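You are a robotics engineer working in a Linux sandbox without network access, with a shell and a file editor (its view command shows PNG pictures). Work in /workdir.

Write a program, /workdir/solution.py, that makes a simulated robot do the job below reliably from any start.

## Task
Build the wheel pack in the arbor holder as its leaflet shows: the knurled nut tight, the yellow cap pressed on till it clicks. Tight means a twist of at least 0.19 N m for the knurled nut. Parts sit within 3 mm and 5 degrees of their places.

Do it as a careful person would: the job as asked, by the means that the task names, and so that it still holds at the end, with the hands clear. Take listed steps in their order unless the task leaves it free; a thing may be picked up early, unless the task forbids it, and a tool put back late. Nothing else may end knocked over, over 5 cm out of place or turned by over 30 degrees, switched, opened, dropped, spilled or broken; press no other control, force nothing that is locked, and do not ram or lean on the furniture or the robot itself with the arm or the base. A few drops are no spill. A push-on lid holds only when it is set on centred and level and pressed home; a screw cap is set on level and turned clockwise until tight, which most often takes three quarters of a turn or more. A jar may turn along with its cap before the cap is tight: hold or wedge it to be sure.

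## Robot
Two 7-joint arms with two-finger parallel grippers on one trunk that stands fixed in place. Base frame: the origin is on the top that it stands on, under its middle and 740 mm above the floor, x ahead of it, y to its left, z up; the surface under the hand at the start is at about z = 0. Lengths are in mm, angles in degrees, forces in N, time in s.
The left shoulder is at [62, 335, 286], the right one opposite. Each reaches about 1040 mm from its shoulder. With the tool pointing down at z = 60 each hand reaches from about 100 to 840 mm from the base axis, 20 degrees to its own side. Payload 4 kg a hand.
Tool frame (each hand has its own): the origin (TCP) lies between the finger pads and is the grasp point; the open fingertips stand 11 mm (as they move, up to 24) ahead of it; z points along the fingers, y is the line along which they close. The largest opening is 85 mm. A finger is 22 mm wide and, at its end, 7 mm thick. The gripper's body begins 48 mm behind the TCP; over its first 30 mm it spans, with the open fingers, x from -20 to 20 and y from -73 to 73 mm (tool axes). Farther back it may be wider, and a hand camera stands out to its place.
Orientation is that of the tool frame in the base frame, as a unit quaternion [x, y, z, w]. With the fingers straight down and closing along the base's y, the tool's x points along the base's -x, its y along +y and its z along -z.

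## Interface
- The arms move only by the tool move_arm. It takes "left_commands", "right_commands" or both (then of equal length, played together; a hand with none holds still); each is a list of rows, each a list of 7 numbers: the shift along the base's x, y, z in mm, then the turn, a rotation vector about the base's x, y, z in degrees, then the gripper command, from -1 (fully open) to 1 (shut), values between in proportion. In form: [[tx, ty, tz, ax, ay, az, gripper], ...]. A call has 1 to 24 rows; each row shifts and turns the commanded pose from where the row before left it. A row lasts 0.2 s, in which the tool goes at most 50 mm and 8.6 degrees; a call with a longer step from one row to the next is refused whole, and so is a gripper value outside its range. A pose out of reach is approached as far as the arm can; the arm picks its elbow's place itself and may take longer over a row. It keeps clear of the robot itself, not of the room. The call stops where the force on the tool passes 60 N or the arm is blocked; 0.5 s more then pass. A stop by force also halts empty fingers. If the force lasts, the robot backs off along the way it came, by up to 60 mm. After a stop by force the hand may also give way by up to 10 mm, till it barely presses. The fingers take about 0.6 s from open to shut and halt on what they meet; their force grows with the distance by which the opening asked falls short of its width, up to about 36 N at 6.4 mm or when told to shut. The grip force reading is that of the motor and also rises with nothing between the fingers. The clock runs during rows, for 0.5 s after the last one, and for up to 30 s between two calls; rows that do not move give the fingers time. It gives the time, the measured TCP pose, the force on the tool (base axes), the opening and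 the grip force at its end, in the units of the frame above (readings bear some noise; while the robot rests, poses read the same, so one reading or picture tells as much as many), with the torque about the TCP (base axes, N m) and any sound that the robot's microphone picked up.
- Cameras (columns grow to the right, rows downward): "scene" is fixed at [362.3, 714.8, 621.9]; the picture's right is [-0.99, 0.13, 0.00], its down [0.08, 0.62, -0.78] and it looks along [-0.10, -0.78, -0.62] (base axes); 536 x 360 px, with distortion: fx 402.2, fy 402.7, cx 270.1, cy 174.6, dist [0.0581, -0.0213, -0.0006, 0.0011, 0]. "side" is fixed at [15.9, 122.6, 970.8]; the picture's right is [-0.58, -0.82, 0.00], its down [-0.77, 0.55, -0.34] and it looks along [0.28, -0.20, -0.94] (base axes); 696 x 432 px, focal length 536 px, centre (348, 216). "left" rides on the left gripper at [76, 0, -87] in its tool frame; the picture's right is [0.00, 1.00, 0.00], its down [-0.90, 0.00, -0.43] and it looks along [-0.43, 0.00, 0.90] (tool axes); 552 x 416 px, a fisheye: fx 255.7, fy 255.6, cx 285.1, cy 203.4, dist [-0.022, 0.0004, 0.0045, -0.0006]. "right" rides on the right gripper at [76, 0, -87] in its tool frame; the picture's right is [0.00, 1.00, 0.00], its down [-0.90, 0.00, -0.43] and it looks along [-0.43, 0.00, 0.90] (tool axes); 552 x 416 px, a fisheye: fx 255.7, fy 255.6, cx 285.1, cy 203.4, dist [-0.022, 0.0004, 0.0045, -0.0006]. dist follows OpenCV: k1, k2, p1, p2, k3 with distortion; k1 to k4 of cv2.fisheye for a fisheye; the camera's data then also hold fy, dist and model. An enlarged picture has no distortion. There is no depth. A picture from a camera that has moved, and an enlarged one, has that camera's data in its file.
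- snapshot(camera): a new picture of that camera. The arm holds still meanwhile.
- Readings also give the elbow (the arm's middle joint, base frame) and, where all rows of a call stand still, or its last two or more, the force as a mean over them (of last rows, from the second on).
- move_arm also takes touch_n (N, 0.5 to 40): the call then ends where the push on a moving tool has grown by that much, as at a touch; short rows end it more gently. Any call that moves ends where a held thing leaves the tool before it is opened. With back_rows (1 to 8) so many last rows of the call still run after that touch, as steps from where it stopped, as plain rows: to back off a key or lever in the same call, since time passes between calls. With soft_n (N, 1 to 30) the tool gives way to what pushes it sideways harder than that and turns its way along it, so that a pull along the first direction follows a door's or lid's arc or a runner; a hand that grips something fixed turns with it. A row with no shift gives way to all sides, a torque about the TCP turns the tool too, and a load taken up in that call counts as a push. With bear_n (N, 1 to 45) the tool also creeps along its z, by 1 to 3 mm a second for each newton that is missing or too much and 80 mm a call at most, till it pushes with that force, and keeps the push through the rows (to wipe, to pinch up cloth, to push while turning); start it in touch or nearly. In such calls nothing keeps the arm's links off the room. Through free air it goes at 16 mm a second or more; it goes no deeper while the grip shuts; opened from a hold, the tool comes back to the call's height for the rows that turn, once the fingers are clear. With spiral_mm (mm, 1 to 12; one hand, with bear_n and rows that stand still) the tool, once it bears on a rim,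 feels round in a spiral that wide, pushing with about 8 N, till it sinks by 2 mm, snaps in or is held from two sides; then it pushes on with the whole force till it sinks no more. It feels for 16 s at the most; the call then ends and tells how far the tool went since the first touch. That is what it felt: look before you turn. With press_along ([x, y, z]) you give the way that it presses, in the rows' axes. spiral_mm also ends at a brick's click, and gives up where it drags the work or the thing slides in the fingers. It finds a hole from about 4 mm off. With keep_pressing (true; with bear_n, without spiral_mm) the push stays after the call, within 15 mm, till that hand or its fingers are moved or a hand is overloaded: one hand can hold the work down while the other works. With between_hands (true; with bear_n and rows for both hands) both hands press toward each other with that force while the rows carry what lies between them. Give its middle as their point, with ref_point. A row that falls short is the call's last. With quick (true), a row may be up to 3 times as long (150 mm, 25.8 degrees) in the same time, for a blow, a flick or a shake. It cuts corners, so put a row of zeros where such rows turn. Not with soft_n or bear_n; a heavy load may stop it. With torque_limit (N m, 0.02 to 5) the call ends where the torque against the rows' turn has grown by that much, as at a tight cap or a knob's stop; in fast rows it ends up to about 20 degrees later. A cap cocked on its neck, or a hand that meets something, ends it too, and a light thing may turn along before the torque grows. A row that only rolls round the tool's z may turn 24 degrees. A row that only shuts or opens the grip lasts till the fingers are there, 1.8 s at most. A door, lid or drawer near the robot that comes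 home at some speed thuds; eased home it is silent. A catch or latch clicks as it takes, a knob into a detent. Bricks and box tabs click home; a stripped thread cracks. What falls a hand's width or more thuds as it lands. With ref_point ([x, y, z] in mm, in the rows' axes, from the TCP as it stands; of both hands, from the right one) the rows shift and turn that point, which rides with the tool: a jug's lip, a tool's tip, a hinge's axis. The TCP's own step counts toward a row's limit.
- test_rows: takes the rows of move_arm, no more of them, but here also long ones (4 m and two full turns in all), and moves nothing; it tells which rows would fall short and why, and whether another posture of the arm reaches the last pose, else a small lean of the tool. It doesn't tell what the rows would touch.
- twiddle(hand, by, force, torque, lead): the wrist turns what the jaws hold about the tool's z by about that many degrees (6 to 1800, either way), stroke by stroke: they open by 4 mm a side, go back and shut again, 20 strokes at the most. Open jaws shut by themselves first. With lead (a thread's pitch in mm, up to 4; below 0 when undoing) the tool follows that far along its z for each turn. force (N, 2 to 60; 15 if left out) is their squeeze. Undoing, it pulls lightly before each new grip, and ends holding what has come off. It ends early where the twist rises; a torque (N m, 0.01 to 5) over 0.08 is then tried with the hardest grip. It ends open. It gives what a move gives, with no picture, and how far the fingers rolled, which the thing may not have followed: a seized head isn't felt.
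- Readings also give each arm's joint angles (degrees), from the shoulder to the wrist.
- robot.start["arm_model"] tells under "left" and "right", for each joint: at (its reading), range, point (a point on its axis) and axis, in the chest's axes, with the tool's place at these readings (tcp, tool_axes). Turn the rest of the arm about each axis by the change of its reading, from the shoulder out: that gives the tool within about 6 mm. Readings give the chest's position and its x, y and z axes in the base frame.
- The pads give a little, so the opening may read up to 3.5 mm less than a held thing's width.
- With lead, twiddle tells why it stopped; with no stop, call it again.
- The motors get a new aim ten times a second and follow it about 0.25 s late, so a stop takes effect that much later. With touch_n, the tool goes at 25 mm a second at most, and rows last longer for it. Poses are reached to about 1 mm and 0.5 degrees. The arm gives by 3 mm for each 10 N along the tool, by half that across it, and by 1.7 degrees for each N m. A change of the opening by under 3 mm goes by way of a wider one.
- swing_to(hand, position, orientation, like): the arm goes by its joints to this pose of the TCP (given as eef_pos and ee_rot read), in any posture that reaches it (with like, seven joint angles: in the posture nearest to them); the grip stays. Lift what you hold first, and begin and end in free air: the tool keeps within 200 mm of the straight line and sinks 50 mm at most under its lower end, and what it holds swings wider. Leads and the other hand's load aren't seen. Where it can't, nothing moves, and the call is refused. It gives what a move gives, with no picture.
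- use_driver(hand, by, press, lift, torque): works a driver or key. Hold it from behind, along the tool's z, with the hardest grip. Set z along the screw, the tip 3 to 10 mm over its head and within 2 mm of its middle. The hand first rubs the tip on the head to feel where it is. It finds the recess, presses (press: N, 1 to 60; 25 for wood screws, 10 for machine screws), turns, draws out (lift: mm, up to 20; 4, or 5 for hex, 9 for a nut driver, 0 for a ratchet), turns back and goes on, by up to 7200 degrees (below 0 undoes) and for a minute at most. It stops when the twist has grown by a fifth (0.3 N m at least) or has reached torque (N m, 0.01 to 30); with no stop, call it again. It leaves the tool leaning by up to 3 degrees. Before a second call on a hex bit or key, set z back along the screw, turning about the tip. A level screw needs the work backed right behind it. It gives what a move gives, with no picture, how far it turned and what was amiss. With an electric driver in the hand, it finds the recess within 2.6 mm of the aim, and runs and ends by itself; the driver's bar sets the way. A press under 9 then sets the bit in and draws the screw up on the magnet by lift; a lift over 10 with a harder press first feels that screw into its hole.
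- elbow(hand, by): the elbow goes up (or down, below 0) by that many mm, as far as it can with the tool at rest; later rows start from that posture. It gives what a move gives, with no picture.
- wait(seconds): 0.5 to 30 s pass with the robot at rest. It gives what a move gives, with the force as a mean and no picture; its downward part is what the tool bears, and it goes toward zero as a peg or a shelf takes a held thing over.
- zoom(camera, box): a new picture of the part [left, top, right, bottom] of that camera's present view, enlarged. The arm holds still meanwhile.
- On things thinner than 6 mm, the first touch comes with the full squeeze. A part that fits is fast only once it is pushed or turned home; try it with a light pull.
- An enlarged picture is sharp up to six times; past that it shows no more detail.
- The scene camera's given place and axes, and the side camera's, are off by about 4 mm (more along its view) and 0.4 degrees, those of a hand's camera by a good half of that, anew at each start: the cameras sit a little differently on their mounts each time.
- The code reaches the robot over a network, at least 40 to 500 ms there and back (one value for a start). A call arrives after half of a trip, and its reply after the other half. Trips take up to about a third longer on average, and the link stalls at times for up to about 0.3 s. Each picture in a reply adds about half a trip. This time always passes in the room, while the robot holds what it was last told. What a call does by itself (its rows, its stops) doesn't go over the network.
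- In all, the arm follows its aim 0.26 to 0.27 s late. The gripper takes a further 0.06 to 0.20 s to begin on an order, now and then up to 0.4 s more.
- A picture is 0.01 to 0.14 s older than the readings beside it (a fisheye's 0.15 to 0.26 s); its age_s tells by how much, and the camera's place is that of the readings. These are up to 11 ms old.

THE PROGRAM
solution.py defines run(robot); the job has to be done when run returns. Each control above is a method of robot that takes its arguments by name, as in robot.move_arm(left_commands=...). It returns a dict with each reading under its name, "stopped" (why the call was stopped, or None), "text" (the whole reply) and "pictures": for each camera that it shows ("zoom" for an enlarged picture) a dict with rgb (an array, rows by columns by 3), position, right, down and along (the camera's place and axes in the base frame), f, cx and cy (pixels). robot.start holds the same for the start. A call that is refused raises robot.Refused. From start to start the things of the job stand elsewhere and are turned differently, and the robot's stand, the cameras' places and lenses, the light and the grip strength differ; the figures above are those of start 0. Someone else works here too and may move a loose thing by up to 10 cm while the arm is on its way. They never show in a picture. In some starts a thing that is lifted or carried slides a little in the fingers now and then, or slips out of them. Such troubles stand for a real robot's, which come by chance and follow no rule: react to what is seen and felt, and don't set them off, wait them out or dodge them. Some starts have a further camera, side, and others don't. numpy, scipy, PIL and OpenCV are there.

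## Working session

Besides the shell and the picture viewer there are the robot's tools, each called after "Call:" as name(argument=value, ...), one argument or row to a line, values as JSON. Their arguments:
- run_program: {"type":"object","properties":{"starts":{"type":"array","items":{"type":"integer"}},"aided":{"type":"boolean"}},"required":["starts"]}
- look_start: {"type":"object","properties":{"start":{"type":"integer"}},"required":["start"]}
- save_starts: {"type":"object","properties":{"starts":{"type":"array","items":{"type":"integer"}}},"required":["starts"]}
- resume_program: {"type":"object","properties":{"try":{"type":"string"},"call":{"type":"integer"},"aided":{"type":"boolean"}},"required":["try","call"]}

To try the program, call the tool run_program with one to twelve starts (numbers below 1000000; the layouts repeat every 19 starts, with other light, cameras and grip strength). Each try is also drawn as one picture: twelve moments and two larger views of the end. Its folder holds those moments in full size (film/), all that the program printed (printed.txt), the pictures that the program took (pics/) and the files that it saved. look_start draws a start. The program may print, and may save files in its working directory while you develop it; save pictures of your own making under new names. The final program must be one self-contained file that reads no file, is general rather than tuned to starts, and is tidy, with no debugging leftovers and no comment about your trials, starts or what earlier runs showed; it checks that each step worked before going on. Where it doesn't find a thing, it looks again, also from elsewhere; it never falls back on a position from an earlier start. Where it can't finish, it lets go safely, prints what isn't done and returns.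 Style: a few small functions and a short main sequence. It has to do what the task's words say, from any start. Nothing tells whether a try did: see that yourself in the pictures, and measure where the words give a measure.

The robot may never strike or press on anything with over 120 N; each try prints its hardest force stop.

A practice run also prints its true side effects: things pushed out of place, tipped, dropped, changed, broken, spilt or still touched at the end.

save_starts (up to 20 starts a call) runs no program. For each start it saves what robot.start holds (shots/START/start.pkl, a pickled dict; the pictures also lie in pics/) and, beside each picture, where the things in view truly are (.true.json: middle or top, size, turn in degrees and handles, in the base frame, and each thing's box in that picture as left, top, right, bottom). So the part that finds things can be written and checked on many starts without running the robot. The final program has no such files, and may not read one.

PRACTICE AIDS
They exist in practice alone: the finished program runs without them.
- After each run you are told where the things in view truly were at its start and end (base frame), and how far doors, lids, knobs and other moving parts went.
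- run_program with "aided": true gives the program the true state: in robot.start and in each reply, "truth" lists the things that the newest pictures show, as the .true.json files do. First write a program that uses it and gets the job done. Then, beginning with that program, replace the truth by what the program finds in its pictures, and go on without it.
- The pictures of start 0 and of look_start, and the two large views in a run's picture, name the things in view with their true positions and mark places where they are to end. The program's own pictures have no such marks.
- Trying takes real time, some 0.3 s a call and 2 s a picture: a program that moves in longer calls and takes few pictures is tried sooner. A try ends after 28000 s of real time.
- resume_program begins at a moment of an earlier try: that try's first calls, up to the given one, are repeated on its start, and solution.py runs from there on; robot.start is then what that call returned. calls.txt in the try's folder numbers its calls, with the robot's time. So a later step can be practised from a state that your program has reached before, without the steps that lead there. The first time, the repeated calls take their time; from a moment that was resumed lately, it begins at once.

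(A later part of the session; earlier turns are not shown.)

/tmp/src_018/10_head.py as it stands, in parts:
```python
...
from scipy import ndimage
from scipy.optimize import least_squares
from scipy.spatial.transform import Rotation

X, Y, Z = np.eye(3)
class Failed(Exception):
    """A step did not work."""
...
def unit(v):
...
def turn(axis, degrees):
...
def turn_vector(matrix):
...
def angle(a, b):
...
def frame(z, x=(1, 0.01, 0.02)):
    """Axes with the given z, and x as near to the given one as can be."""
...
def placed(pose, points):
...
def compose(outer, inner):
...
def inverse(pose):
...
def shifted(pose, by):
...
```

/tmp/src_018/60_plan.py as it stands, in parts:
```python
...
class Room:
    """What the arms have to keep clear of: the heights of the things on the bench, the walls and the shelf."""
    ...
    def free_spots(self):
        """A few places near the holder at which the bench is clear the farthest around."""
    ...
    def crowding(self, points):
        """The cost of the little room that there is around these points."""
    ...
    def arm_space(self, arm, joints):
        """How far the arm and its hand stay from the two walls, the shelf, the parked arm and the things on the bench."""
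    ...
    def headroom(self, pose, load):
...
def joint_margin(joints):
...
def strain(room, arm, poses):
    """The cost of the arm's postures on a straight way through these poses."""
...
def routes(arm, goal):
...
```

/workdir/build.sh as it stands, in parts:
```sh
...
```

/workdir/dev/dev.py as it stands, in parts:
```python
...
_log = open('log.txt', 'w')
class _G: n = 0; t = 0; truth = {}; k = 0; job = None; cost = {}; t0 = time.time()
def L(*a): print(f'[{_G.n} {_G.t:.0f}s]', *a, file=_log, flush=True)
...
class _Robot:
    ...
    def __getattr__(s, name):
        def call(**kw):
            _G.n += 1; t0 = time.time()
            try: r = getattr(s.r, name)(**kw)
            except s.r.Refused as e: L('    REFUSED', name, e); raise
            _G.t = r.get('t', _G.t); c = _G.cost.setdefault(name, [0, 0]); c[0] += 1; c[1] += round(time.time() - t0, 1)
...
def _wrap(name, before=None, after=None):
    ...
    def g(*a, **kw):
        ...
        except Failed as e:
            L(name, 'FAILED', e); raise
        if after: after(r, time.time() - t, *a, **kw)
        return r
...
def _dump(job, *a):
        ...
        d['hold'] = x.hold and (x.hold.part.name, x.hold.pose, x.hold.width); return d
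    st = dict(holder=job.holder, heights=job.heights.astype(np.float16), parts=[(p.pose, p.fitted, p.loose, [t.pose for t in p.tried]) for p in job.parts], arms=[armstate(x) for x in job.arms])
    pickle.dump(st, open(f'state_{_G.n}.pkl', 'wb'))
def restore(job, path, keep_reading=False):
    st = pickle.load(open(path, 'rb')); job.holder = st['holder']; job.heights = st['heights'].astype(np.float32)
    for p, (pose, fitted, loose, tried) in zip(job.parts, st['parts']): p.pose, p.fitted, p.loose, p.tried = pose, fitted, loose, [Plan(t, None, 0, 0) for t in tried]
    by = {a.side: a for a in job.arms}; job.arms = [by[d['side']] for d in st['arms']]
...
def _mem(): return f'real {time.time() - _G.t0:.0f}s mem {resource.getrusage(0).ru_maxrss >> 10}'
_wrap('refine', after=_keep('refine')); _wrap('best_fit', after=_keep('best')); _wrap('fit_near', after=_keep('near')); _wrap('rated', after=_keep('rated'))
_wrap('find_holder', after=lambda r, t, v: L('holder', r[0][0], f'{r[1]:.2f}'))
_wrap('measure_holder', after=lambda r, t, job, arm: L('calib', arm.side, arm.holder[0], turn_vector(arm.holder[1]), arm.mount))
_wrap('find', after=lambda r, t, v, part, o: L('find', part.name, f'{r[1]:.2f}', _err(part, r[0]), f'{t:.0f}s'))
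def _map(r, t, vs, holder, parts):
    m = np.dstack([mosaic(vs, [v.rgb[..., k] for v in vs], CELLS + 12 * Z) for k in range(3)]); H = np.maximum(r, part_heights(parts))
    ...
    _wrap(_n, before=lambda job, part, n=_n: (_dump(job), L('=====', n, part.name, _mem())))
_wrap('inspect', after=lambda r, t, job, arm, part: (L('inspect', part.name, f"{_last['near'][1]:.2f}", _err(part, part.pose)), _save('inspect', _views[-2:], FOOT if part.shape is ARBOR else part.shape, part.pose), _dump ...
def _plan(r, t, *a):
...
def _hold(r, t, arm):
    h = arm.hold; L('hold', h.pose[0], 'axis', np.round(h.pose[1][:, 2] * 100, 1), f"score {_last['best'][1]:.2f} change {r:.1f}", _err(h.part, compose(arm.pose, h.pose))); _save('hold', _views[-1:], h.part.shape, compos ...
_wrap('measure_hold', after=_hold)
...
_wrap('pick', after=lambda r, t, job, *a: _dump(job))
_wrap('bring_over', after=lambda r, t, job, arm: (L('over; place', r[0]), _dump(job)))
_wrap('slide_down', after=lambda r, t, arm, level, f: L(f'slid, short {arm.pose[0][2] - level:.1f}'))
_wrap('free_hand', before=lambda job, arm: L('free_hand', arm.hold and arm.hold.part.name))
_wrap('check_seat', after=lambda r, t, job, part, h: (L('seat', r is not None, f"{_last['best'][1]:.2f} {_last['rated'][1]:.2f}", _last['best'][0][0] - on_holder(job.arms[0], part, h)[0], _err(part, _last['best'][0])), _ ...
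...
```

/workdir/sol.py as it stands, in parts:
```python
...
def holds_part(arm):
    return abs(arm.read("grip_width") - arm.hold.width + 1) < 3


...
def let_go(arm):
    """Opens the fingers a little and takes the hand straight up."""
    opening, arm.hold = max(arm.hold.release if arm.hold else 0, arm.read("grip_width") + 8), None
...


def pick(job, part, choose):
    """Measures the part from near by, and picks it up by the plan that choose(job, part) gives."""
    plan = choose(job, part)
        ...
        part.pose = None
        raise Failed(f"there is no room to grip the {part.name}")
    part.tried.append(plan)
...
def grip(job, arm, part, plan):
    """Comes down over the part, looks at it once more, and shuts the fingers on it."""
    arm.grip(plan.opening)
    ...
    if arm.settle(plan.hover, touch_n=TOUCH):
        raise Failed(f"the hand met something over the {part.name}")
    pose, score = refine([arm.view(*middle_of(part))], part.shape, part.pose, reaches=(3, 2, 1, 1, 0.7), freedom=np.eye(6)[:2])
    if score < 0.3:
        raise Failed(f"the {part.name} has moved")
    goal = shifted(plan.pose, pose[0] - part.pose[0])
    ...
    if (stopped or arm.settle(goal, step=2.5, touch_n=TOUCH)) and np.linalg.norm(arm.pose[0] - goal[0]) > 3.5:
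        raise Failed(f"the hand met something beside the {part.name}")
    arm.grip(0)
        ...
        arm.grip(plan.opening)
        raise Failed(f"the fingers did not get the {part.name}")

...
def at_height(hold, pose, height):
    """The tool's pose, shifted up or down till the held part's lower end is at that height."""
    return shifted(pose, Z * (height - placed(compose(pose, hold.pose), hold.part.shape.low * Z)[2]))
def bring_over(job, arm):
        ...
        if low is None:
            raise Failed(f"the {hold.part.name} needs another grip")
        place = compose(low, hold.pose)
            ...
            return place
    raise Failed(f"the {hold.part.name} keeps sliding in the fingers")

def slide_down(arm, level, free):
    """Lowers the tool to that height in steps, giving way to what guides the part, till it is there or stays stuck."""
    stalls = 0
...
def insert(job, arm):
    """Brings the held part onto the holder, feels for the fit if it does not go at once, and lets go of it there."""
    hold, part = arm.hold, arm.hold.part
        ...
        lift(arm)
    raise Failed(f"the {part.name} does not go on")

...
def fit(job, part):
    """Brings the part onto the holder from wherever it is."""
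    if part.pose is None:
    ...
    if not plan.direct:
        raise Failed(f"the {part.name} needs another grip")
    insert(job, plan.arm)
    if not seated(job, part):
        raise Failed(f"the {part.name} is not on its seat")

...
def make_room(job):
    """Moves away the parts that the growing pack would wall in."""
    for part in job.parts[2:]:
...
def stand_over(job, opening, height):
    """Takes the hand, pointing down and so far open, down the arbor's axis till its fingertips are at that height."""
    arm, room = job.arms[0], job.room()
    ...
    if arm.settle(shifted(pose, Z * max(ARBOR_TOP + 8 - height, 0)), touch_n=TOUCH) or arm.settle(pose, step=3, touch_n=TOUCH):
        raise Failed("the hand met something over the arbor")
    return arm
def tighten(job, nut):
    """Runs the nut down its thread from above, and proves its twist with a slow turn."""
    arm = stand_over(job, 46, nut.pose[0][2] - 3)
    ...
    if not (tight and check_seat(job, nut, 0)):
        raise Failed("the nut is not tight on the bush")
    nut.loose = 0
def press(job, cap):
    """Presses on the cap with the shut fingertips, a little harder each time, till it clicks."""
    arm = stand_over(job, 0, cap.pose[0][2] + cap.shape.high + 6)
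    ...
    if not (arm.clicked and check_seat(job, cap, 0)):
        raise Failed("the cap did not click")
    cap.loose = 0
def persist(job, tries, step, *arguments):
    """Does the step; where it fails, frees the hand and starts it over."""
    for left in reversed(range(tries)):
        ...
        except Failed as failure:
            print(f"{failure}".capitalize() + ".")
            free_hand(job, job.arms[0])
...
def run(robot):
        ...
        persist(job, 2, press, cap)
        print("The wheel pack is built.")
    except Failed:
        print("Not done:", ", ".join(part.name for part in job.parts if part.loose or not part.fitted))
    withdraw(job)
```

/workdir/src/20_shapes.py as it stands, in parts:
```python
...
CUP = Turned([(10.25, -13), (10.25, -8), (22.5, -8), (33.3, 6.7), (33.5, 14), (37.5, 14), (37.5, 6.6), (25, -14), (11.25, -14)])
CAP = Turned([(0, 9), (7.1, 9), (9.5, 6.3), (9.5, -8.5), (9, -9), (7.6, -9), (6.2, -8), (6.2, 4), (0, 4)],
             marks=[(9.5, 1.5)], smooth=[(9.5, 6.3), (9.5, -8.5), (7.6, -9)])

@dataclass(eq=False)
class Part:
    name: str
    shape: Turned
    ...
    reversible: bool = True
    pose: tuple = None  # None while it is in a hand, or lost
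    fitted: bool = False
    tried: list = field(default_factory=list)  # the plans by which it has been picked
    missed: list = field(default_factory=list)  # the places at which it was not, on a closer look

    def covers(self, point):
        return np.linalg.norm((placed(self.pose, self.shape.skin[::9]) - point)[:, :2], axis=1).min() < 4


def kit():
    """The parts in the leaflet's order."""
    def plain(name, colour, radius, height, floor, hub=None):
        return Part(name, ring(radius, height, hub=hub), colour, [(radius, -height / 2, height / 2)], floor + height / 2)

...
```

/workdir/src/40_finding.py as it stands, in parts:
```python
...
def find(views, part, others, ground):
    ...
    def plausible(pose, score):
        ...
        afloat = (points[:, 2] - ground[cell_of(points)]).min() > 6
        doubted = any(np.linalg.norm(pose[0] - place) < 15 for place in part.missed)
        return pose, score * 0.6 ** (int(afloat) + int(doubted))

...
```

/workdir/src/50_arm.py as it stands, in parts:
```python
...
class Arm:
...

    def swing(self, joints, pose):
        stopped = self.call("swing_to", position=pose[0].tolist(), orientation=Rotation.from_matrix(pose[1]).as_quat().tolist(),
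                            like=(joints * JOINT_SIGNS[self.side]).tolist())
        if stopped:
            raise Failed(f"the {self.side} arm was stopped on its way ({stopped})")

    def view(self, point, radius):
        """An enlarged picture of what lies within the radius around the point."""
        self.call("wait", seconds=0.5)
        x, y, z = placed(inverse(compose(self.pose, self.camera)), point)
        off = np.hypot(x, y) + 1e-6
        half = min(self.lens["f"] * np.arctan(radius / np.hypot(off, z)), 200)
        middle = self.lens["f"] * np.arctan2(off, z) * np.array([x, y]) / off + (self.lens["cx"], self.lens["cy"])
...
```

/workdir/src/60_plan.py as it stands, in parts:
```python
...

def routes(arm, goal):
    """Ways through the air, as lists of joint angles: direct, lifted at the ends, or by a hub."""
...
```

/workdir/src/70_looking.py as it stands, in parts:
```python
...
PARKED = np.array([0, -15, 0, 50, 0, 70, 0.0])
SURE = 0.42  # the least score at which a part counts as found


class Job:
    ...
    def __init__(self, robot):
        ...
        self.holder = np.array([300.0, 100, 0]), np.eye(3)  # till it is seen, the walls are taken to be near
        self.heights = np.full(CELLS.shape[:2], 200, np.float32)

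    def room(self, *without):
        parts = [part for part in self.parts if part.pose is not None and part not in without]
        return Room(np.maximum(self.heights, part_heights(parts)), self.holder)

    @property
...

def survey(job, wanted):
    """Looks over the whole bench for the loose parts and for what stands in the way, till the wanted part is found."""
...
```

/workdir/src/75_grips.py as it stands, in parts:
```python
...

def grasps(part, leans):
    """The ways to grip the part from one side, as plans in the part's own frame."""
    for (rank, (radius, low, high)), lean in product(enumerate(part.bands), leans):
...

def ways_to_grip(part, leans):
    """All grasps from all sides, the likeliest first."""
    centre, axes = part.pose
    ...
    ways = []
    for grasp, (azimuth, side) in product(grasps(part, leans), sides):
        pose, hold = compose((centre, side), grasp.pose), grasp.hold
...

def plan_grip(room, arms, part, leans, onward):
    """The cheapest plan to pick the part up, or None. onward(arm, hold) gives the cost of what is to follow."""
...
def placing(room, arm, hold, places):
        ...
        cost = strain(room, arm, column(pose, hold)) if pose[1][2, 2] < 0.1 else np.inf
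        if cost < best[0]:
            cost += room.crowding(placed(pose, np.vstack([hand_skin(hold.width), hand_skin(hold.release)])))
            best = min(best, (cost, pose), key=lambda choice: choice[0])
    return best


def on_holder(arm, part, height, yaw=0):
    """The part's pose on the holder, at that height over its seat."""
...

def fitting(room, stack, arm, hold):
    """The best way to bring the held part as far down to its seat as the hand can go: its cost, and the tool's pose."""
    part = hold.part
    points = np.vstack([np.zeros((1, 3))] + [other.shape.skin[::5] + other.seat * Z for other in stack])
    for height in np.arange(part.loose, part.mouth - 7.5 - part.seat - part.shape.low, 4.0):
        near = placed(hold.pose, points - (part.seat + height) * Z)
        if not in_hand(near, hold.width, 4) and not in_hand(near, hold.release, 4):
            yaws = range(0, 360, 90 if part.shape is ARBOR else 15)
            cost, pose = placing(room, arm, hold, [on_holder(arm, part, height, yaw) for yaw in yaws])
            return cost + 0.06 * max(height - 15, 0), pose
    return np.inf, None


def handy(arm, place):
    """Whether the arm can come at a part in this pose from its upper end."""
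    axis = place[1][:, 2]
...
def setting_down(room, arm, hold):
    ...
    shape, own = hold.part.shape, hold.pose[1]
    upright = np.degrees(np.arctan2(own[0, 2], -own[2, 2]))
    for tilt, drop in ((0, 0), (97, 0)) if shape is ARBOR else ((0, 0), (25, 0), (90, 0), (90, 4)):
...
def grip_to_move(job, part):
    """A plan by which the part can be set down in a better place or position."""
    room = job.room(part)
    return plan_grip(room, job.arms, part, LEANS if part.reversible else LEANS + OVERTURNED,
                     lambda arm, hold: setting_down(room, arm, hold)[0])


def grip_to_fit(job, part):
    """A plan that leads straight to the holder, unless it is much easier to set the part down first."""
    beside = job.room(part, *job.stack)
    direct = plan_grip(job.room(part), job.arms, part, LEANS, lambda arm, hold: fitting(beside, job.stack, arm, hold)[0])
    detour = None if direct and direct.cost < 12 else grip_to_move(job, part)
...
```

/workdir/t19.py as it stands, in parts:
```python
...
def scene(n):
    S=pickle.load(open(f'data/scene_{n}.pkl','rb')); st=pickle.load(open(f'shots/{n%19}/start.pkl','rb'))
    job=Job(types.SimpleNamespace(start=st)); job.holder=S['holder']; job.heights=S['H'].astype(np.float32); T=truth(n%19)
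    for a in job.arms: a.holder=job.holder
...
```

```bash
cd /workdir && cp -r src /tmp/src_019pre && python - <<'EOF'
import re
def sub(f,a,b,n=1):
    s=open('src/'+f).read(); assert s.count(a)>=1,(f,a); open('src/'+f,'w').write(s.replace(a,b) if n==0 else s.replace(a,b,n))
def between(f,a,b,new):
    s=open('src/'+f).read(); i=s.index(a); j=s.index(b,i) if b else len(s); open('src/'+f,'w').write(s[:i]+new+s[j:])

sub('10_head.py','from scipy.optimize import least_squares\n','from scipy.optimize import least_squares\nfrom scipy.sparse.csgraph import dijkstra\n')
between('20_shapes.py','CAP = Turned','\n\n@dataclass','''CAP = Turned([(0, 9), (7.2, 9), (9.3, 6.4), (9.5, -8.2), (9, -9), (7.6, -9), (6.2, -8), (6.2, 4), (0, 4)],
             marks=[(9.4, 1.7)], smooth=[(9.3, 6.4), (9.5, -8.2), (7.6, -9)])
''')
between('20_shapes.py','    pose: tuple = None','\n\ndef kit','''    pose: tuple = None  # None while it is in a hand, or lost
    last: np.ndarray = None  # where it was lost
    fitted: bool = False
    tried: list = field(default_factory=list)  # the plans by which it has been picked
    missed: list = field(default_factory=list)  # the places at which it was not, on a closer look

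    def lose(self, place=None):
        self.pose, self.last = None, place

    def covers(self, point):
        points = np.vstack([self.shape.skin[::9], 0.4 * self.shape.skin[::9]])
        return np.linalg.norm((placed(self.pose, points) - point)[:, :2], axis=1).min() < 4.5
''')
sub('40_finding.py','''        doubted = any(np.linalg.norm(pose[0] - place) < 15 for place in part.missed)
''','''        doubted = any(np.linalg.norm(pose[0] - place) < 15 for place in part.missed) or any(other.covers(pose[0]) for other in others)
''')
open('src/40_finding.py','a').write('''def between_pads(view, shape, hand, believed):
    """The pose of a held part, which may have slid and turned along the pads; its score; and how far it has gone."""
    pads, sight = hand[1][:, 1], frame(believed[0] - view.camera[0]).T
    pivot = placed(hand, 12 * Z) if shape is ARBOR else believed[0]
    across = np.c_[sight[:2], np.zeros((2, 3))]
    free = np.vstack([across, np.r_[0, 0, 0, pads]])

    def gone(pose):
        x, y, z = placed(pose, placed(inverse(believed), pivot)) - pivot
        return np.linalg.norm([x, y, max(z, -0.4 * z)]) + 0.3 * angle(pose[1][:, 2], believed[1][:, 2])

    def fitted(pose, freedom=free):
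        return refine([view], shape, pose, (2, 1.5, 1, 1, 0.7, 0.5, 0.5), freedom)

    def worth(fit):
        return fit[1] - 0.015 * gone(fit[0])

    turns = [turn(pads, tilt) for tilt in range(-30, 31, 3)]
    poses = [(pivot + by @ (believed[0] - pivot) - drop * Z, by @ believed[1]) for by in turns for drop in (0, 5, 10, 15)]
    slid = max(map(fitted, search([view], shape, poses, around(6, 1) @ sight, blur=0.7, keep=10)), key=worth)[0]
    slid = max((fitted(shifted(slid, depth * unit(slid[0] - view.camera[0]))) for depth in np.arange(-9, 9.1, 1.5)), key=worth)
    still = fitted(believed, free if shape is ARBOR else across)
    pose, score = slid if worth(slid) > worth(still) + 0.06 else still
    return pose, score, gone(pose)


''')
between('50_arm.py','    def swing(self','    def view(','''    def swing(self, joints, pose):
        """Goes by the joints to the pose. Gives whether the robot found a way."""
        try:
            stopped = self.call("swing_to", position=pose[0].tolist(), orientation=Rotation.from_matrix(pose[1]).as_quat().tolist(),
                                like=(joints * JOINT_SIGNS[self.side]).tolist())
        except Failed:
            return False
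        if stopped:
            raise Failed(f"the {self.side} arm was stopped on its way")
        return True

''')
between('60_plan.py','def routes(',None,'''def stopovers(arm, goal):
    """Postures by which a way may lead: near both its ends, and over the middle of the bench."""
    shifts = [(0, 0, 50), (0, 0, 100), (-90, 0, 0), (-90, 0, 70), (-180, 0, 30), (-40, 120, 30), (-40, -120, 30)]
    near = [arm.solve(shifted(pose, by)) for pose in (arm.pose, goal) for by in shifts]
    hubs = [arm.solve((np.array([x, 0, z]) + y * arm.outward, tool(0))) for x, y, z in product((300, 200), (100, 250), (330, 420))]
    hubs = [np.r_[hub[:6], end[6]] for hub in hubs for end in (arm.joints, arm.solve(goal))]
    return [joints for joints in near + hubs if joints is not None and joint_margin(joints) > 0]


def steps(start, end, size):
    return np.linspace(start, end, 2 + int(np.abs((end - start) / size).max()))[1:]


def route(room, arm, goal, refused):
    """The shortest free way to the pose, as a list of postures. It takes none of the legs that the robot has refused."""
    load = arm.load()[::3]

    def clearance(joints):
        return np.r_[room.arm_space(arm, joints), room.headroom(arm.chain(joints)[2], load)]

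    @lru_cache(maxsize=None)
    def free(a, b):
        return (all(np.abs(postures[[a, b]] - leg).max() > 8 for leg in refused)
                and all((clearance(joints) > needed).all() for joints in steps(postures[a], postures[b], 4)))

    ends = [arm.joints, arm.solve(goal)]
    needed = np.minimum(np.min([clearance(joints) for joints in ends], 0) - 8, 20)
    postures = np.array(ends + [joints for joints in stopovers(arm, goal) if (clearance(joints) > needed).all()])
    lengths = np.linalg.norm((postures[:, None] - postures) * [1, 1, 1, 1, 0.5, 0.5, 0.3], axis=-1) + 25
    while True:
        toward, way = dijkstra(lengths.T, indices=1, return_predecessors=True)[1], [0]
        if toward[0] < 0:
            raise Failed(f"the {arm.side} arm finds no free way")
        while way[-1] != 1:
            way.append(toward[way[-1]])
        blocked = next((leg for leg in zip(way, way[1:]) if not free(*leg)), None)
        if blocked is None:
            return postures[way]
        lengths[blocked] = np.inf


def travel(room, arm, goal):
    """Swings the arm through free air to the pose."""
    if arm.solve(goal) is None:
        raise Failed(f"the {arm.side} arm does not reach that far")
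    refused = []
    while len(refused) < 6:
        way = route(room, arm, goal, refused)
        legs = [(joints, end) for start, end in zip(way, way[1:]) for joints in steps(start, end, np.array([65] * 6 + [170]))]
        for k, (joints, end) in enumerate(legs, 1):
            if not arm.swing(joints, goal if k == len(legs) else arm.chain(joints)[2]):
                refused.append([arm.joints, end])
                break
        else:
            return
    raise Failed(f"the {arm.side} arm finds no way that it can go")


''')

sub('70_looking.py','''SURE = 0.42  # the least score at which a part counts as found
''','''ROWS = (((250, 0), (400, 12)), ((200, -15), (330, 5), (430, 25)))  # two sets of stations for overviews: the tool's x and lean
LIKELY, SURE = 0.3, 0.42  # the scores from which a find is worth a closer look, and from which it counts
''')
sub('70_looking.py','''        self.heights = np.full(CELLS.shape[:2], 200, np.float32)

    def room(self, *without):
        parts = [part for part in self.parts if part.pose is not None and part not in without]
        return Room(np.maximum(self.heights, part_heights(parts)), self.holder)
''','''        self.ground = self.heights = np.full(CELLS.shape[:2], 200, np.float32)
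        self.surveys = 0

    def room(self, *without):
        return Room(np.maximum(self.heights, part_heights(part for part in self.known if part not in without)), self.holder)

    @property
    def known(self):
        return [part for part in self.parts if part.pose is not None]
''')
between('70_looking.py','def survey(',None,'''def sweep(job, near=None):
    """Overviews in rows across the bench, from other stations after each survey; or only of the stretch near a point."""
    rows = ROWS[job.surveys % 2]
    places = job.holder[0][1] + np.arange(-385, 560, 110) + 35 * (job.surveys % 3)
    if near is not None:
        places = sorted(sorted(places, key=lambda y: abs(y - near[1]))[:3])
    stations = [(x, y, lean) for k, y in enumerate(places) for x, lean in rows[::(-1) ** k]]
    return overviews(job, stations if job.arms[0].side == "right" else stations[::-1])


def survey(job):
    """Looks over the whole bench for the loose parts and for what stands in the way."""
    views = sweep(job)
    job.ground, job.surveys = ground_heights(views, job.holder), job.surveys + 1
    loose = [part for part in job.parts if not part.fitted]
    for part in loose:
        part.lose()
    for part in sorted(loose, key=lambda part: (-max(part.shape.radius, 20), part.colour in ("grey", "black"), part.colour)):
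        pose, score = find(views, part, job.known, job.ground)
        part.pose = pose if score > LIKELY else None
    job.heights = bench_heights(views, job.ground, job.known)


def middle_of(part, pose=None):
    """The part's middle, and the radius around it that a picture has to show."""
    shape = part.shape
    return placed(pose or part.pose, (shape.low + shape.high) / 2 * Z), np.hypot(shape.radius, (shape.high - shape.low) / 2) + 20


def inspect(job, arm, part):
    """Measures the part's pose from near by."""
    views = close_views(job, arm, *middle_of(part), slope=36 if part.shape is ARBOR else 28, without=[part])
    fits = [fit_near(views, part, part.pose[0]), rated(views, part, polished(views, part.shape, [part.pose]))]
    pose, score = max(fits, key=lambda fit: fit[1])
    if score < SURE - 0.07 * (part.shape is ARBOR):
        part.missed.append(part.pose[0])
        part.lose(part.pose[0])
        raise Failed(f"the {part.name} is not where it was seen")
    part.pose = refine(views, part.shape, pose, reaches=(0.7, 0.5, 0.5, 0.4))[0]
    if part.shape is ARBOR:
        part.pose = foot_pose(views, part.pose)


def on_holder(arm, part, height, yaw=0):
    """The part's pose on the holder, at that height over its seat."""
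    return arm.holder[0] + (part.seat + height) * Z, arm.holder[1] @ turn(Z, yaw)


def check_seat(job, part, height):
    """Looks whether the part is on the holder, at that height over its seat. Gives its pose there, or None."""
    seat = on_holder(job.arms[0], part, height)
    views = close_views(job, job.arms[0], *middle_of(part, seat), slope=38, without=job.stack)
    poses = [shifted(seat, z * Z) for z in (0, -2, 2)]
    pose, score = rated(views, part, best_fit(views, part.shape, poses, reaches=(2, 1.5, 1, 1, 0.7, 0.7), freedom=np.eye(6)[:3]))
    return pose if score > LIKELY and np.linalg.norm(pose[0] - seat[0]) < 2.9 else None


def seated(job, part):
    part.pose = check_seat(job, part, part.loose)
    part.fitted = part.pose is not None
    return part.fitted


def look_on_pack(job, part):
    """Looks for a part that has stuck on its way to its seat, or has fallen onto the pack. Gives whether it is there."""
    arm, fits = job.arms[0], []
    views = close_views(job, arm, arm.holder[0] + 150 * Z, 120, slope=45, without=job.stack)
    masks, near = [view.mask(part.colour) for view in views], np.linalg.norm(CELLS - arm.holder[0], axis=-1) < 40
    for floor in np.arange(max(part.seat + part.shape.low - 45, 25), ARBOR_TOP, 18):
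        seeds = peaks(views, masks, floor + 15, part.shape.radius, 2, near)
        fits += [fit_near(views, part, seed, floor) for seed in [arm.holder[0], *seeds]]
    pose, score = max(fits, key=lambda fit: fit[1])
    if score > SURE:
        part.pose, part.fitted = pose, np.linalg.norm(pose[0] - on_holder(arm, part, part.loose)[0]) < 2.9
    return score > SURE


def relocate(job, part):
    """Looks for a lost part: on the pack if it was over it, around the place where it was lost, then everywhere."""
    last, part.last = part.last, None
    if last is not None:
        if np.linalg.norm((last - job.holder[0])[:2]) < 45 and (seated(job, part) or look_on_pack(job, part)):
            return
        pose, score = find(sweep(job, last), part, job.known, job.ground)
        if score > SURE + 0.08:
            part.pose = pose
            return
    survey(job)
    if part.pose is None and not (part.tried and look_on_pack(job, part)):
        raise Failed(f"the {part.name} was not found")


''')

sub('75_grips.py','def grasps(part, leans):\n    """The ways to grip the part from one side, as plans in the part\'s own frame."""',
    'def round_grasps(part, leans):\n    """The ways to grip the part across its axis from one side, as plans in the part\'s own frame."""')
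sub('75_grips.py','''def ways_to_grip(part, leans):
    """All grasps from all sides, the likeliest first."""''','''def end_grasps(part):
    """The ways to grip a small part by its two ends, which frees one that has rolled against something."""
    shape, axes = part.shape, np.array([Y, Z, X]).T
    width = shape.high - shape.low
    for aside, short, gap in product((0, 6, -6), (0, 0.4 * shape.radius), (6, 3.5)):
        pose = axes @ [aside, 0, -short - tip_depth(width)], axes
        if shape.radius <= 30 and shape is not ARBOR:
            yield Plan(pose, Hold(part, inverse(pose), width), width + 2 * gap, 6 + abs(aside) / 4 + short / 6 + 2 * (gap < 6))


def ways_to_grip(part, grasps):
    """These grasps from all sides, the likeliest first."""''')
sub('75_grips.py','product(grasps(part, leans), sides)','product(grasps, sides)')
sub('75_grips.py','def plan_grip(room, arms, part, leans, onward):','def plan_grip(room, arms, part, grasps, onward):')
sub('75_grips.py','ways_to_grip(part, leans):\n        if way','ways_to_grip(part, grasps):\n        if way')
between('75_grips.py','def on_holder(','def handy(','''def fitting(room, stack, arm, hold):
    """The best way to bring the held part as far down to its seat as the hand can go: its cost, and the tool's pose."""
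    part = hold.part
    points = np.vstack([np.zeros((1, 3))] + [other.shape.skin[::5] + other.seat * Z for other in stack])
    way = part.mouth - part.seat - part.shape.low
    for height in [part.loose] if part.loose else np.arange(0, way - 3.5, 2):
        near = placed(hold.pose, points - (part.seat + height) * Z)
        if not in_hand(near, hold.width, 4) and not in_hand(near, hold.release, 4):
            yaws = range(0, 360, 90 if part.shape is ARBOR else 15)
            cost, pose = placing(room, arm, hold, [on_holder(arm, part, height, yaw) for yaw in yaws])
            return cost + 0.06 * max(height - 15, 0) + max(9 - way + height, 0), pose
    return np.inf, None


''')
sub('75_grips.py','''        if cost < best[0]:
            cost += room.crowding(placed(pose, np.vstack([hand_skin(hold.width), hand_skin(hold.release)])))
''','''        if cost < best[0]:
            cost += room.crowding(placed(pose, np.vstack([hand_skin(hold.width), hand_skin(hold.release)])))
            cost += np.abs(arm.solve(pose) - arm.joints).max() / 200 if arm.hold else 0
''')
sub('75_grips.py','upright = np.degrees(np.arctan2(own[0, 2], -own[2, 2]))','upright = np.degrees(np.arctan2(own[0, 2], -own[2, 2])) if abs(own[1, 2]) < 0.5 else 0')
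between('75_grips.py','''    room = job.room(part)
    return plan_grip''','def grip_to_fit','''    room = job.room(part)
    grasps = [*round_grasps(part, LEANS if part.reversible else LEANS + OVERTURNED), *end_grasps(part)]
    return plan_grip(room, job.arms, part, grasps, lambda arm, hold: setting_down(room, arm, hold)[0])


''')
sub('75_grips.py','''    direct = plan_grip(job.room(part), job.arms, part, LEANS, lambda arm, hold: fitting(beside, job.stack, arm, hold)[0])''',
'''    direct = plan_grip(job.room(part), job.arms, part, round_grasps(part, LEANS),
                       lambda arm, hold: fitting(beside, job.stack, arm, hold)[0])''')
EOF
cat > src/80_job.py <<'EOF'
# ---------------------------------------------------------------- handling the parts

TOUCH = 7.0
DOWN = [0, 0, -1]


def holds_part(arm):
    return abs(arm.read("grip_width") - arm.hold.width + 1) < 3


def lift(arm):
    high = raised(arm.pose, arm.hold)
    if high[0][2] > arm.pose[0][2] + 3:
        arm.move(high, step=15)


def let_go(arm):
    """Opens the fingers a little and takes the hand straight up."""
    opening, arm.hold = max(arm.hold.release if arm.hold else 0, arm.read("grip_width") + 8), None
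    arm.grip(opening)
    lift(arm)


def pick(job, part, choose):
    """Measures the part from near by, and picks it up by the plan that choose(job, part) gives."""
    plan = choose(job, part)
    inspect(job, plan.arm if plan else min(job.arms, key=lambda arm: np.linalg.norm(arm.shoulder - part.pose[0])), part)
    plan = choose(job, part)
    if plan is None:
        part.lose()
        raise Failed(f"there is no room to grip the {part.name}")
    part.tried.append(plan)
    grip(job, plan.arm, part, plan)
    part.lose()
    part.missed.clear()
    plan.arm.move(shifted(plan.arm.pose, 20 * Z), step=4)
    lift(plan.arm)
    measure_hold(plan.arm)
    return plan


def grip(job, arm, part, plan):
    """Comes down over the part, looks at it once more, and shuts the fingers on it."""
    arm.grip(plan.opening)
    go(job, arm, raised(plan.hover))
    if arm.settle(plan.hover, touch_n=TOUCH):
        raise Failed(f"the hand met something over the {part.name}")
    pose, score = refine([arm.view(*middle_of(part))], part.shape, part.pose, reaches=(3, 2, 1, 1, 0.7), freedom=np.eye(6)[:2])
    if score < 0.25:
        raise Failed(f"the {part.name} has moved")
    goal = shifted(plan.pose, pose[0] - part.pose[0])
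    stopped = any(arm.move(shifted(goal, -back * goal[1][:, 2]), step=2.5, touch_n=TOUCH) for back in (25, 12))
    if (stopped or arm.settle(goal, step=2.5, touch_n=TOUCH)) and np.linalg.norm(arm.pose[0] - goal[0]) > 3.5:
        raise Failed(f"the hand met something beside the {part.name}")
    arm.grip(0)
    centre, axes = compose(inverse(arm.pose), compose(goal, plan.hold.pose))
    arm.hold, arm.clicked = replace(plan.hold, pose=(centre * [1, 0, 1], plan.hold.pose[1])), False
    if not holds_part(arm):
        arm.hold = None
        arm.grip(plan.opening)
        raise Failed(f"the fingers did not get the {part.name}")


def measure_hold(arm):
    """Looks how the part sits in the fingers. Gives by how much that has changed."""
    hold = arm.hold
    view = arm.view(*middle_of(hold.part, compose(arm.pose, hold.pose)))
    if not holds_part(arm):
        raise Failed(f"the {hold.part.name} slipped out")
    hand = compose(view.given, inverse(arm.camera))
    pose, score, change = between_pads(view, hold.part.shape, hand, compose(hand, hold.pose))
    if score < 0.25:
        raise Failed(f"the {hold.part.name} does not show clearly in the fingers")
    hold.pose = compose(inverse(hand), pose)
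    return change


def at_height(hold, pose, height):
    """The tool's pose, shifted up or down till the held part's lower end is at that height."""
    return shifted(pose, Z * (height - placed(compose(pose, hold.pose), hold.part.shape.low * Z)[2]))


def bring_over(job, arm):
    """Holds the part upright over the holder or the arbor. Gives the lowest pose to which the hand can take it."""
    hold = arm.hold
    for _ in range(4):
        low = fitting(job.room(*job.stack), job.stack, arm, hold)[1]
        if low is None:
            raise Failed(f"the {hold.part.name} needs another grip")
        place = compose(low, hold.pose)
        over = at_height(hold, low, (ARBOR_TOP if job.stack else SOCKET_TOP) + 10)
        if np.linalg.norm((over[0] - arm.pose[0])[:2]) > 15 or np.linalg.norm(turn_vector(over[1] @ arm.pose[1].T)) > 8:
            lift(arm)
            go(job, arm, raised(low, hold))
        stopped = arm.move(over, touch_n=TOUCH)
        if measure_hold(arm) < 3 and not stopped:
            return compose(place, inverse(hold.pose))
    raise Failed(f"the {hold.part.name} keeps sliding in the fingers")


def slide_down(arm, level, free):
    """Lowers the tool to that height in steps, giving way to what guides the part, till it is there or stays stuck."""
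    stalls = 0
    for _ in range(30):
        height, push = arm.pose[0][2], (arm.read("force") - free)[:2]
        if height < level + 0.8 or stalls == 2 or not holds_part(arm):
            return
        way = np.r_[0.13 * push * (np.linalg.norm(push) > 2), max(level - height, -12), 0, 0, 0]
        stalls = stalls + 1 if arm.play([way / 4] * 4, touch_n=TOUCH) and arm.pose[0][2] > height - 1.5 else 0


def feel_for_fit(arm, way):
    """Bears lightly on the held part, and twists it by that many degrees about its axis or, with none, moves it in a spiral."""
    if way:
        axis = (compose(arm.pose, arm.hold.pose)[0] - arm.pose[0]).tolist()
        arm.play([[0, 0, 0, 0, 0, np.sign(way)]] * abs(way), bear_n=8, press_along=DOWN, ref_point=axis, torque_limit=0.25)
    else:
        arm.play([np.zeros(6)], bear_n=8, press_along=DOWN, spiral_mm=4)


def insert(job, arm):
    """Brings the held part onto the holder, feels for the fit if it does not go at once, and lets go of it there."""
    hold, part = arm.hold, arm.hold.part
    for ways in ((9, -18), (0, 12, -24)) if part.shape is ARBOR else ((0,), (0,)):
        low = bring_over(job, arm)
        level = low[0][2] - 4 * bool(part.loose)
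        entered = max(at_height(hold, low, part.mouth - (10 if part.shape is ARBOR else 5))[0][2], low[0][2] + 1)
        free = arm.read("force")
        arm.settle(at_height(hold, low, part.mouth + 4), step=4, touch_n=TOUCH)
        slide_down(arm, level, free)
        for way in ways:
            if arm.pose[0][2] > entered and holds_part(arm):
                feel_for_fit(arm, way)
                slide_down(arm, level, free)
        missed = part.loose and arm.pose[0][2] < level + 0.8
        if arm.pose[0][2] <= entered and not missed:
            part.lose(job.holder[0])
            return let_go(arm)
        lift(arm)
    raise Failed(f"the {part.name} does not go on")


def set_down(job, arm):
    """Sets the held part on a free spot."""
    hold, room = arm.hold, job.room()
    low = setting_down(room, arm, hold)[1]
    if low is None:
        low = room.free_spots[0] + Z * (2 - (hold.load() @ tool(0)[2]).min()), tool(0)
    go(job, arm, raised(low, hold))
    if not arm.move(shifted(low, 12 * Z), touch_n=TOUCH):
        arm.settle(low, step=1.5, touch_n=TOUCH)
    hold.part.pose = compose(arm.pose, hold.pose)
    let_go(arm)


def free_hand(job, arm):
    """Takes the hand up and clear; what it still holds is set down."""
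    if arm.hold and arm.read("grip_width") < 3:
        arm.hold.part.lose(arm.pose[0])
        arm.hold = None
    lift(arm)
    if arm.hold:
        set_down(job, arm)


# ---------------------------------------------------------------- the job

PITCH, TIGHT = 1.75, 0.3  # of the arbor's thread (mm); the twist to which the nut is done up (N m)


def fit(job, part):
    """Brings the part onto the holder from wherever it is."""
    if part.pose is None:
        relocate(job, part)
    if part.fitted:
        return
    plan = pick(job, part, grip_to_fit)
    if not plan.direct:
        raise Failed(f"the {part.name} needs another grip")
    insert(job, plan.arm)
    if not seated(job, part):
        raise Failed(f"the {part.name} is not on its seat")


def move_aside(job, part):
    if part.pose is None and part.last is not None:
        relocate(job, part)
    if walled_in(job, part):
        set_down(job, pick(job, part, grip_to_move).arm)


def make_room(job):
    """Moves away the parts that the growing pack would wall in."""
    for part in job.parts[2:]:
        with suppress(Failed):
            persist(job, 3, move_aside, part)


def stand_over(job, opening, height):
    """Takes the hand, pointing down and so far open, down the arbor's axis till its fingertips are at that height."""
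    arm, room = job.arms[0], job.room()
    poses = [(arm.holder[0] + Z * (height + tip_depth(opening)), tool(azimuth)) for azimuth in range(0, 360, 15)]
    pose = min(poses, key=lambda pose: strain(room, arm, [pose]) + abs(arm.solve(pose)[6]) / 90)
    arm.grip(opening)
    go(job, arm, raised(pose))
    if arm.settle(shifted(pose, Z * max(ARBOR_TOP + 8 - height, 0)), touch_n=TOUCH) or arm.settle(pose, step=3, touch_n=TOUCH):
        raise Failed("the hand met something over the arbor")
    return arm


def tighten(job, nut):
    """Runs the nut down its thread from above, and proves its twist with a slow turn."""
    arm = stand_over(job, 46, nut.pose[0][2] - 3)
    start, left = arm.pose[0][2], nut.pose[0][2] - nut.seat
    for _ in range(6):
        if arm.call("twiddle", by=1800, lead=PITCH, force=15, torque=TIGHT) or start - arm.pose[0][2] > left + 3:
            break
    nut.pose = shifted(nut.pose, -Z * min(start - arm.pose[0][2], left))
    arm.grip(0)
    tight = "torque" in (arm.play([[0, 0, 0, 0, 0, -0.4]] * 24, torque_limit=0.25) or "")
    let_go(arm)
    if not (tight and check_seat(job, nut, 0)):
        raise Failed("the nut is not tight on the bush")
    nut.loose = 0


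def press(job, cap):
    """Presses on the cap with the shut fingertips, a little harder each time, till it clicks."""
    arm = stand_over(job, 0, cap.pose[0][2] + cap.shape.high + 6)
    for force in (18, 28, 38):
        arm.move(shifted(arm.pose, -18 * Z), step=1, touch_n=force)
        if arm.clicked:
            break
    lift(arm)
    if not (arm.clicked and check_seat(job, cap, 0)):
        raise Failed("the cap did not click")
    cap.loose = 0


def persist(job, tries, step, *arguments):
    """Does the step; where it fails, frees the hand and starts it over."""
    for left in reversed(range(tries)):
        try:
            free_hand(job, job.arms[0])
            return step(job, *arguments)
        except Failed as failure:
            print(f"{failure}".capitalize() + ".")
            if not left:
                raise


def withdraw(job):
    """Parks both arms with empty hands. A part that finds no way to a free spot is set down where it is."""
    arm = job.arms[0]
    with suppress(Failed):
        free_hand(job, arm)
    if arm.hold:
        arm.move(at_height(arm.hold, arm.pose, 0), touch_n=TOUCH)
        let_go(arm)
    for arm in job.arms:
        with suppress(Failed):
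            park(job, arm)


def run(robot):
    job = Job(robot)
    arbor, *rings, nut, cap = job.parts
    try:
        persist(job, 2, locate_holder)
        persist(job, 2, survey)
        make_room(job)
        persist(job, 12, fit, arbor)
        make_room(job)
        for part in rings + [nut]:
            persist(job, 12, fit, part)
        persist(job, 3, tighten, nut)
        persist(job, 12, fit, cap)
        persist(job, 2, press, cap)
        print("The wheel pack is built.")
    except Failed:
        print("Not done:", ", ".join(part.name for part in job.parts if part.loose or not part.fitted))
    withdraw(job)
EOF
./build.sh; python -c "import sol"
```

```text
(no output)
```

```bash
cd /workdir && cat > ed.py <<'EOF'
def _p(f): return f if '/' in f else '/workdir/src/'+f
def sub(f,a,b,n=1):
    s=open(_p(f)).read(); assert s.count(a)>=1,(f,a); open(_p(f),'w').write(s.replace(a,b) if n==0 else s.replace(a,b,n))
def between(f,a,b,new):
    s=open(_p(f)).read(); i=s.index(a); j=s.index(b,i) if b else len(s); open(_p(f),'w').write(s[:i]+new+s[j:])
EOF
python - <<'EOF'
from ed import *
f='80_job.py'
sub(f,'''    centre, axes = compose(inverse(arm.pose), compose(goal, plan.hold.pose))
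''','''    centre = placed(inverse(arm.pose), placed(goal, plan.hold.pose[0]))
''')
sub(f,'''    hold.pose = compose(inverse(hand), pose)
''','''    centre, axes = compose(inverse(hand), pose)
    hold.pose = centre * [1, 0, 1], axes
''')
sub(f,"arm.pose[0][2] + 3:\n        arm.move(high","arm.pose[0][2] + 15:\n        arm.move(high")
sub(f,'''def bring_over(job, arm):
    """Holds the part upright over the holder or the arbor. Gives the lowest pose to which the hand can take it."""''','''def bring_over(job, arm, height):
    """Holds the part upright at that height over the holder. Gives the lowest pose to which the hand can take it."""''')
sub(f,'''        place = compose(low, hold.pose)
        over = at_height(hold, low, (ARBOR_TOP if job.stack else SOCKET_TOP) + 10)
''','''        place, over = compose(low, hold.pose), at_height(hold, low, height)
''')
sub(f,'''    hold, part = arm.hold, arm.hold.part
    for ways in''','''    hold, part, clear = arm.hold, arm.hold.part, (ARBOR_TOP if job.stack else SOCKET_TOP) + 10
    for ways in''')
sub(f,"low = bring_over(job, arm)\n        level = low[0][2] - 4 *","low = bring_over(job, arm, clear)\n        level = low[0][2] - 7 *")
sub(f,'''            return let_go(arm)
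        lift(arm)
''','''            return let_go(arm)
        arm.move(at_height(hold, arm.pose, clear), step=8)
''')
d='/workdir/dev/dev.py'
sub(d,"_G.n += 1; t0 = time.time()\n","_G.n += 1; t0 = time.time()\n            if t0 - _G.t0 > _G.cap: raise SystemExit('dev time cap')\n")
sub(d,"class _G: n = 0;","class _G: cap = 3400; fails = 0; n = 0;")
sub(d,"after=lambda r, t, v, part, o: L('find'","after=lambda r, t, v, part, o, g: L('find'")
sub(d,"def _map(r, t, vs, holder, parts):","def _map(r, t, vs, ground, parts):")
sub(d,"st = dict(holder=job.holder, heights=job.heights.astype(np.float16),","st = dict(holder=job.holder, ground=job.ground.astype(np.float16), surveys=job.surveys, last=[p.last for p in job.parts], heights=job.heights.astype(np.float16),")
sub(d,"job.heights = st['heights'].astype(np.float32)\n","job.heights = st['heights'].astype(np.float32); job.ground = st.get('ground', st['heights']).astype(np.float32); job.surveys = st.get('surveys', 1)\n    for p, l in zip(job.parts, st.get('last', [])): p.last = l\n")
sub(d,"""f"{_last['near'][1]:.2f}", _err(part, part.pose))""","""f"{_last['near'][1]:.2f} {_last['rated'][1]:.2f}", _err(part, part.pose))""")
sub(d,"""f"score {_last['best'][1]:.2f} change""","""f"score {_last['pads'][1]:.2f} change""")
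sub(d,"_wrap('refine',","_wrap('between_pads', after=_keep('pads')); _wrap('refine',")
sub(d,"after=lambda r, t, job, arm: (L('over; place', r[0])","after=lambda r, t, job, arm, h: (L('over; low', r[0])")
sub(d,"_wrap('free_hand', before=lambda job, arm: L('free_hand', arm.hold and arm.hold.part.name))","""_wrap('set_down', before=lambda job, arm: L('set_down', arm.hold.part.name))
_wrap('relocate', before=lambda job, part: L('relocate', part.name, part.last))
_wrap('look_on_pack', after=lambda r, t, job, part: L('on pack', r, _err(part, part.pose), f'{t:.0f}s'))
_wrap('route', after=lambda r, t, *a: (len(r) > 2 or t > 1) and L('route', len(r), f'{t:.1f}s'))""")
sub(d,"            L(name, 'FAILED', e); raise\n","""            L(name, 'FAILED', e, *([f"{_last['near'][1]:.2f} {_last['rated'][1]:.2f}"] if name == 'inspect' and 'near' in _last else []))
            if name in ('inspect', 'grip', 'measure_hold'): _save(name + ' failed', _views[-2:] if name == 'inspect' else _views[-1:], None, None)
            _G.fails += name in ('fit', 'move_aside', 'tighten', 'press')
            if _G.fails > 13: raise SystemExit('dev failure cap')
            raise
""")
open(d,'a').write("if os.path.exists('/workdir/dev/patch.py'): exec(open('/workdir/dev/patch.py').read())\n")
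sub('/workdir/t19.py',"job.heights=S['H'].astype(np.float32);","job.ground=job.heights=S['H'].astype(np.float32);")
EOF
./build.sh; (time python t19.py 19 21 22 23 25 26 27 28 29) > /tmp/p1.txt 2>&1 & (python t19.py 30 31 32 33 34 35 36 37) > /tmp/p2.txt 2>&1; wait; cat /tmp/p1.txt /tmp/p2.txt
```

```text
/workdir/sol.py:725: RuntimeWarning: invalid value encountered in sqrt
  return np.sqrt(57 ** 2 - (width / 2 - 5.5) ** 2) - 32.4
 0 arb MOVE l80 w20 c6 to 0 -> arb l30 c2 f0 | blu l48 c4 f2 | wid l40 c2 f12 | bla l-30 c2 f6 | nar l-0 c1 f28 | red r48 c3 f0 | cup l-0 c1 f0 | bra r-0 c2 f14 | knu r-0 c0 f10 | yel l-0 c2 f1 |  26s max 9s
 2 arb l15 c1 f0 | blu l30 c5 f30 | wid l40 c2 f8 | bla l-0 c2 f36 | nar l-0 c1 f28 | red r-0 c1 f10 | cup r-0 c0 f0 | bra r-15 c2 f14 | knu r-0 c1 f10 | yel MOVE r140 w19 c11 to 90 -> yel r90 c3 f1 |  22s max 5s
 3 arb r-0 c0 f-0 | blu l30 c6 f30 | wid l40 c2 f8 | bla l30 c1 f2 | nar l-0 c1 f28 | red r-0 c1 f14 | cup r15 c1 f0 | bra l56 c3 f14 | knu r-0 c1 f10 | yel l15 c3 f1 |  17s max 4s
 4 arb l-0 c1 f-0 | blu l-0 c6 f70 | wid l40 c2 f8 | bla l-0 c2 f36 | nar l-0 c1 f28 | red r15 c2 f10 | cup r-0 c0 f0 | bra r-0 c0 f8 | knu r-0 c0 f10 | yel l-0 c2 f1 |  14s max 4s
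 6 arb MOVE r100 w48 c11 to 97 -> arb l-75 c6 f-0 | blu l40 c3 f8 | wid l40 c2 f8 | bla l-0 c2 f36 | nar l15 c2 f28 | red r-45 c6 f2 | cup r-0 c0 f0 | bra r15 c1 f14 | knu l-0 c2 f10 | yel l15 c4 f1 |  37s max 11s
 7 arb l-75 c19 f0 | blu r-0 c6 f70 | wid l40 c3 f12 | bla r30 c2 f2 | nar l-0 c2 f28 | red r-0 c1 f14 | cup l-0 c1 f0 | bra l-0 c0 f14 | knu r-15 c5 f10 | yel r-0 c2 f1 |  34s max 11s
 8 arb l-0 c0 f0 | blu l-45 c5 f2 | wid l40 c2 f8 | bla l-0 c2 f36 | nar l-0 c1 f28 | red r15 c2 f10 | cup r-0 c1 f0 | bra r-0 c0 f14 | knu r-0 c0 f10 | yel r-0 c0 f1 |  13s max 3s
 9 arb l-0 c0 f0 | blu l-0 c5 f70 | wid l40 c2 f8 | bla r30 c2 f2 | nar l-0 c2 f28 | red l15 c3 f6 | cup l-0 c1 f0 | bra r-0 c1 f14 | knu r-0 c0 f10 | yel r-15 c4 f1 |  18s max 3s
10 arb l-0 c0 f0 | blu l30 c3 f32 | wid l40 c2 f8 | bla r30 c2 f2 | nar r-0 c1 f28 | red r-0 c0 f10 | cup r-0 c1 f0 | bra l15 c4 f8 | knu r15 c3 f10 | yel l-0 c3 f1 |  20s max 2s

real	3m19.802s
user	3m18.451s
sys	0m0.116s
11 yel MOVE l-0 w19 c6 to 0 -> arb l70 c6 f-0 | blu l48 c4 f6 | wid l40 c2 f8 | bla l15 c2 f36 | nar l-0 c1 f28 | red l-0 c0 f10 | cup l15 c1 f0 | bra r15 c1 f14 | knu l-0 c2 f10 | yel l-0 c1 f1 |  31s max 2s
12 arb r-0 c1 f0 | blu r40 c4 f8 | wid l40 c3 f8 | bla l-0 c3 f34 | nar l-0 c1 f28 | red r80 c3 f6 | cup r15 c1 f0 | bra r15 c1 f14 | knu l-0 c6 f10 | yel l-0 c1 f1 |  22s max 4s
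/workdir/sol.py:725: RuntimeWarning: invalid value encountered in sqrt
  return np.sqrt(57 ** 2 - (width / 2 - 5.5) ** 2) - 32.4
13 arb MOVE l-110 w20 c9 to 97 -> arb l-75 c3 f0 | blu l30 c4 f32 | wid l40 c2 f8 | bla l-0 c2 f36 | nar l-0 c1 f28 | red r30 c2 f4 | cup r-0 c1 f0 | bra r-0 c2 f14 | knu r-0 c0 f10 | yel MOVE r90 w19 c6 to 90 -> yel r-90 c4 f1 |  34s max 11s
14 yel MOVE l-0 w19 c4 to 0 -> arb l-0 c0 f0 | blu l48 c2 f2 | wid l40 c2 f8 | bla l-15 c3 f36 | nar l-0 c1 f28 | red l-0 c0 f14 | cup l15 c1 f0 | bra l-0 c0 f14 | knu l-0 c0 f10 | yel l-0 c1 f1 |  25s max 3s
15 red MOVE l-0 w32 c8 to 0 -> yel MOVE l-0 w19 c3 to 0 -> arb l-0 c0 f0 | blu l48 c2 f2 | wid l40 c2 f8 | bla l30 c2 f0 | nar l-0 c1 f28 | red l-0 c0 f10 | cup l-0 c1 f0 | bra l40 c2 f14 | knu r-0 c1 f10 | yel r15 c2 f1 |  31s max 2s
16 knu MOVE l-0 w34 c2 to 0 -> arb r-0 c1 f0 | blu r-0 c4 f72 | wid l40 c3 f8 | bla l56 c3 f10 | nar l-0 c1 f28 | red r-15 c5 f10 | cup r-0 c1 f0 | bra l-0 c1 f14 | knu l-0 c0 f10 | yel r-0 c2 f1 |  27s max 3s
17 arb l-0 c0 f0 | blu r48 c4 f2 | wid l40 c3 f8 | bla l30 c5 f2 | nar l-0 c1 f28 | red r15 c2 f10 | cup r-0 c0 f0 | bra r15 c1 f14 | knu r-0 c2 f10 | yel l-0 c2 f1 |  24s max 4s
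18 arb l-0 c1 f0 | blu l-0 c5 f70 | wid l40 c2 f8 | bla l48 c2 f0 | nar l-0 c1 f28 | red r15 c1 f10 | cup r-0 c0 f0 | bra r-0 c0 f14 | knu l15 c4 f10 | yel l-0 c2 f1 |  17s max 4s
```

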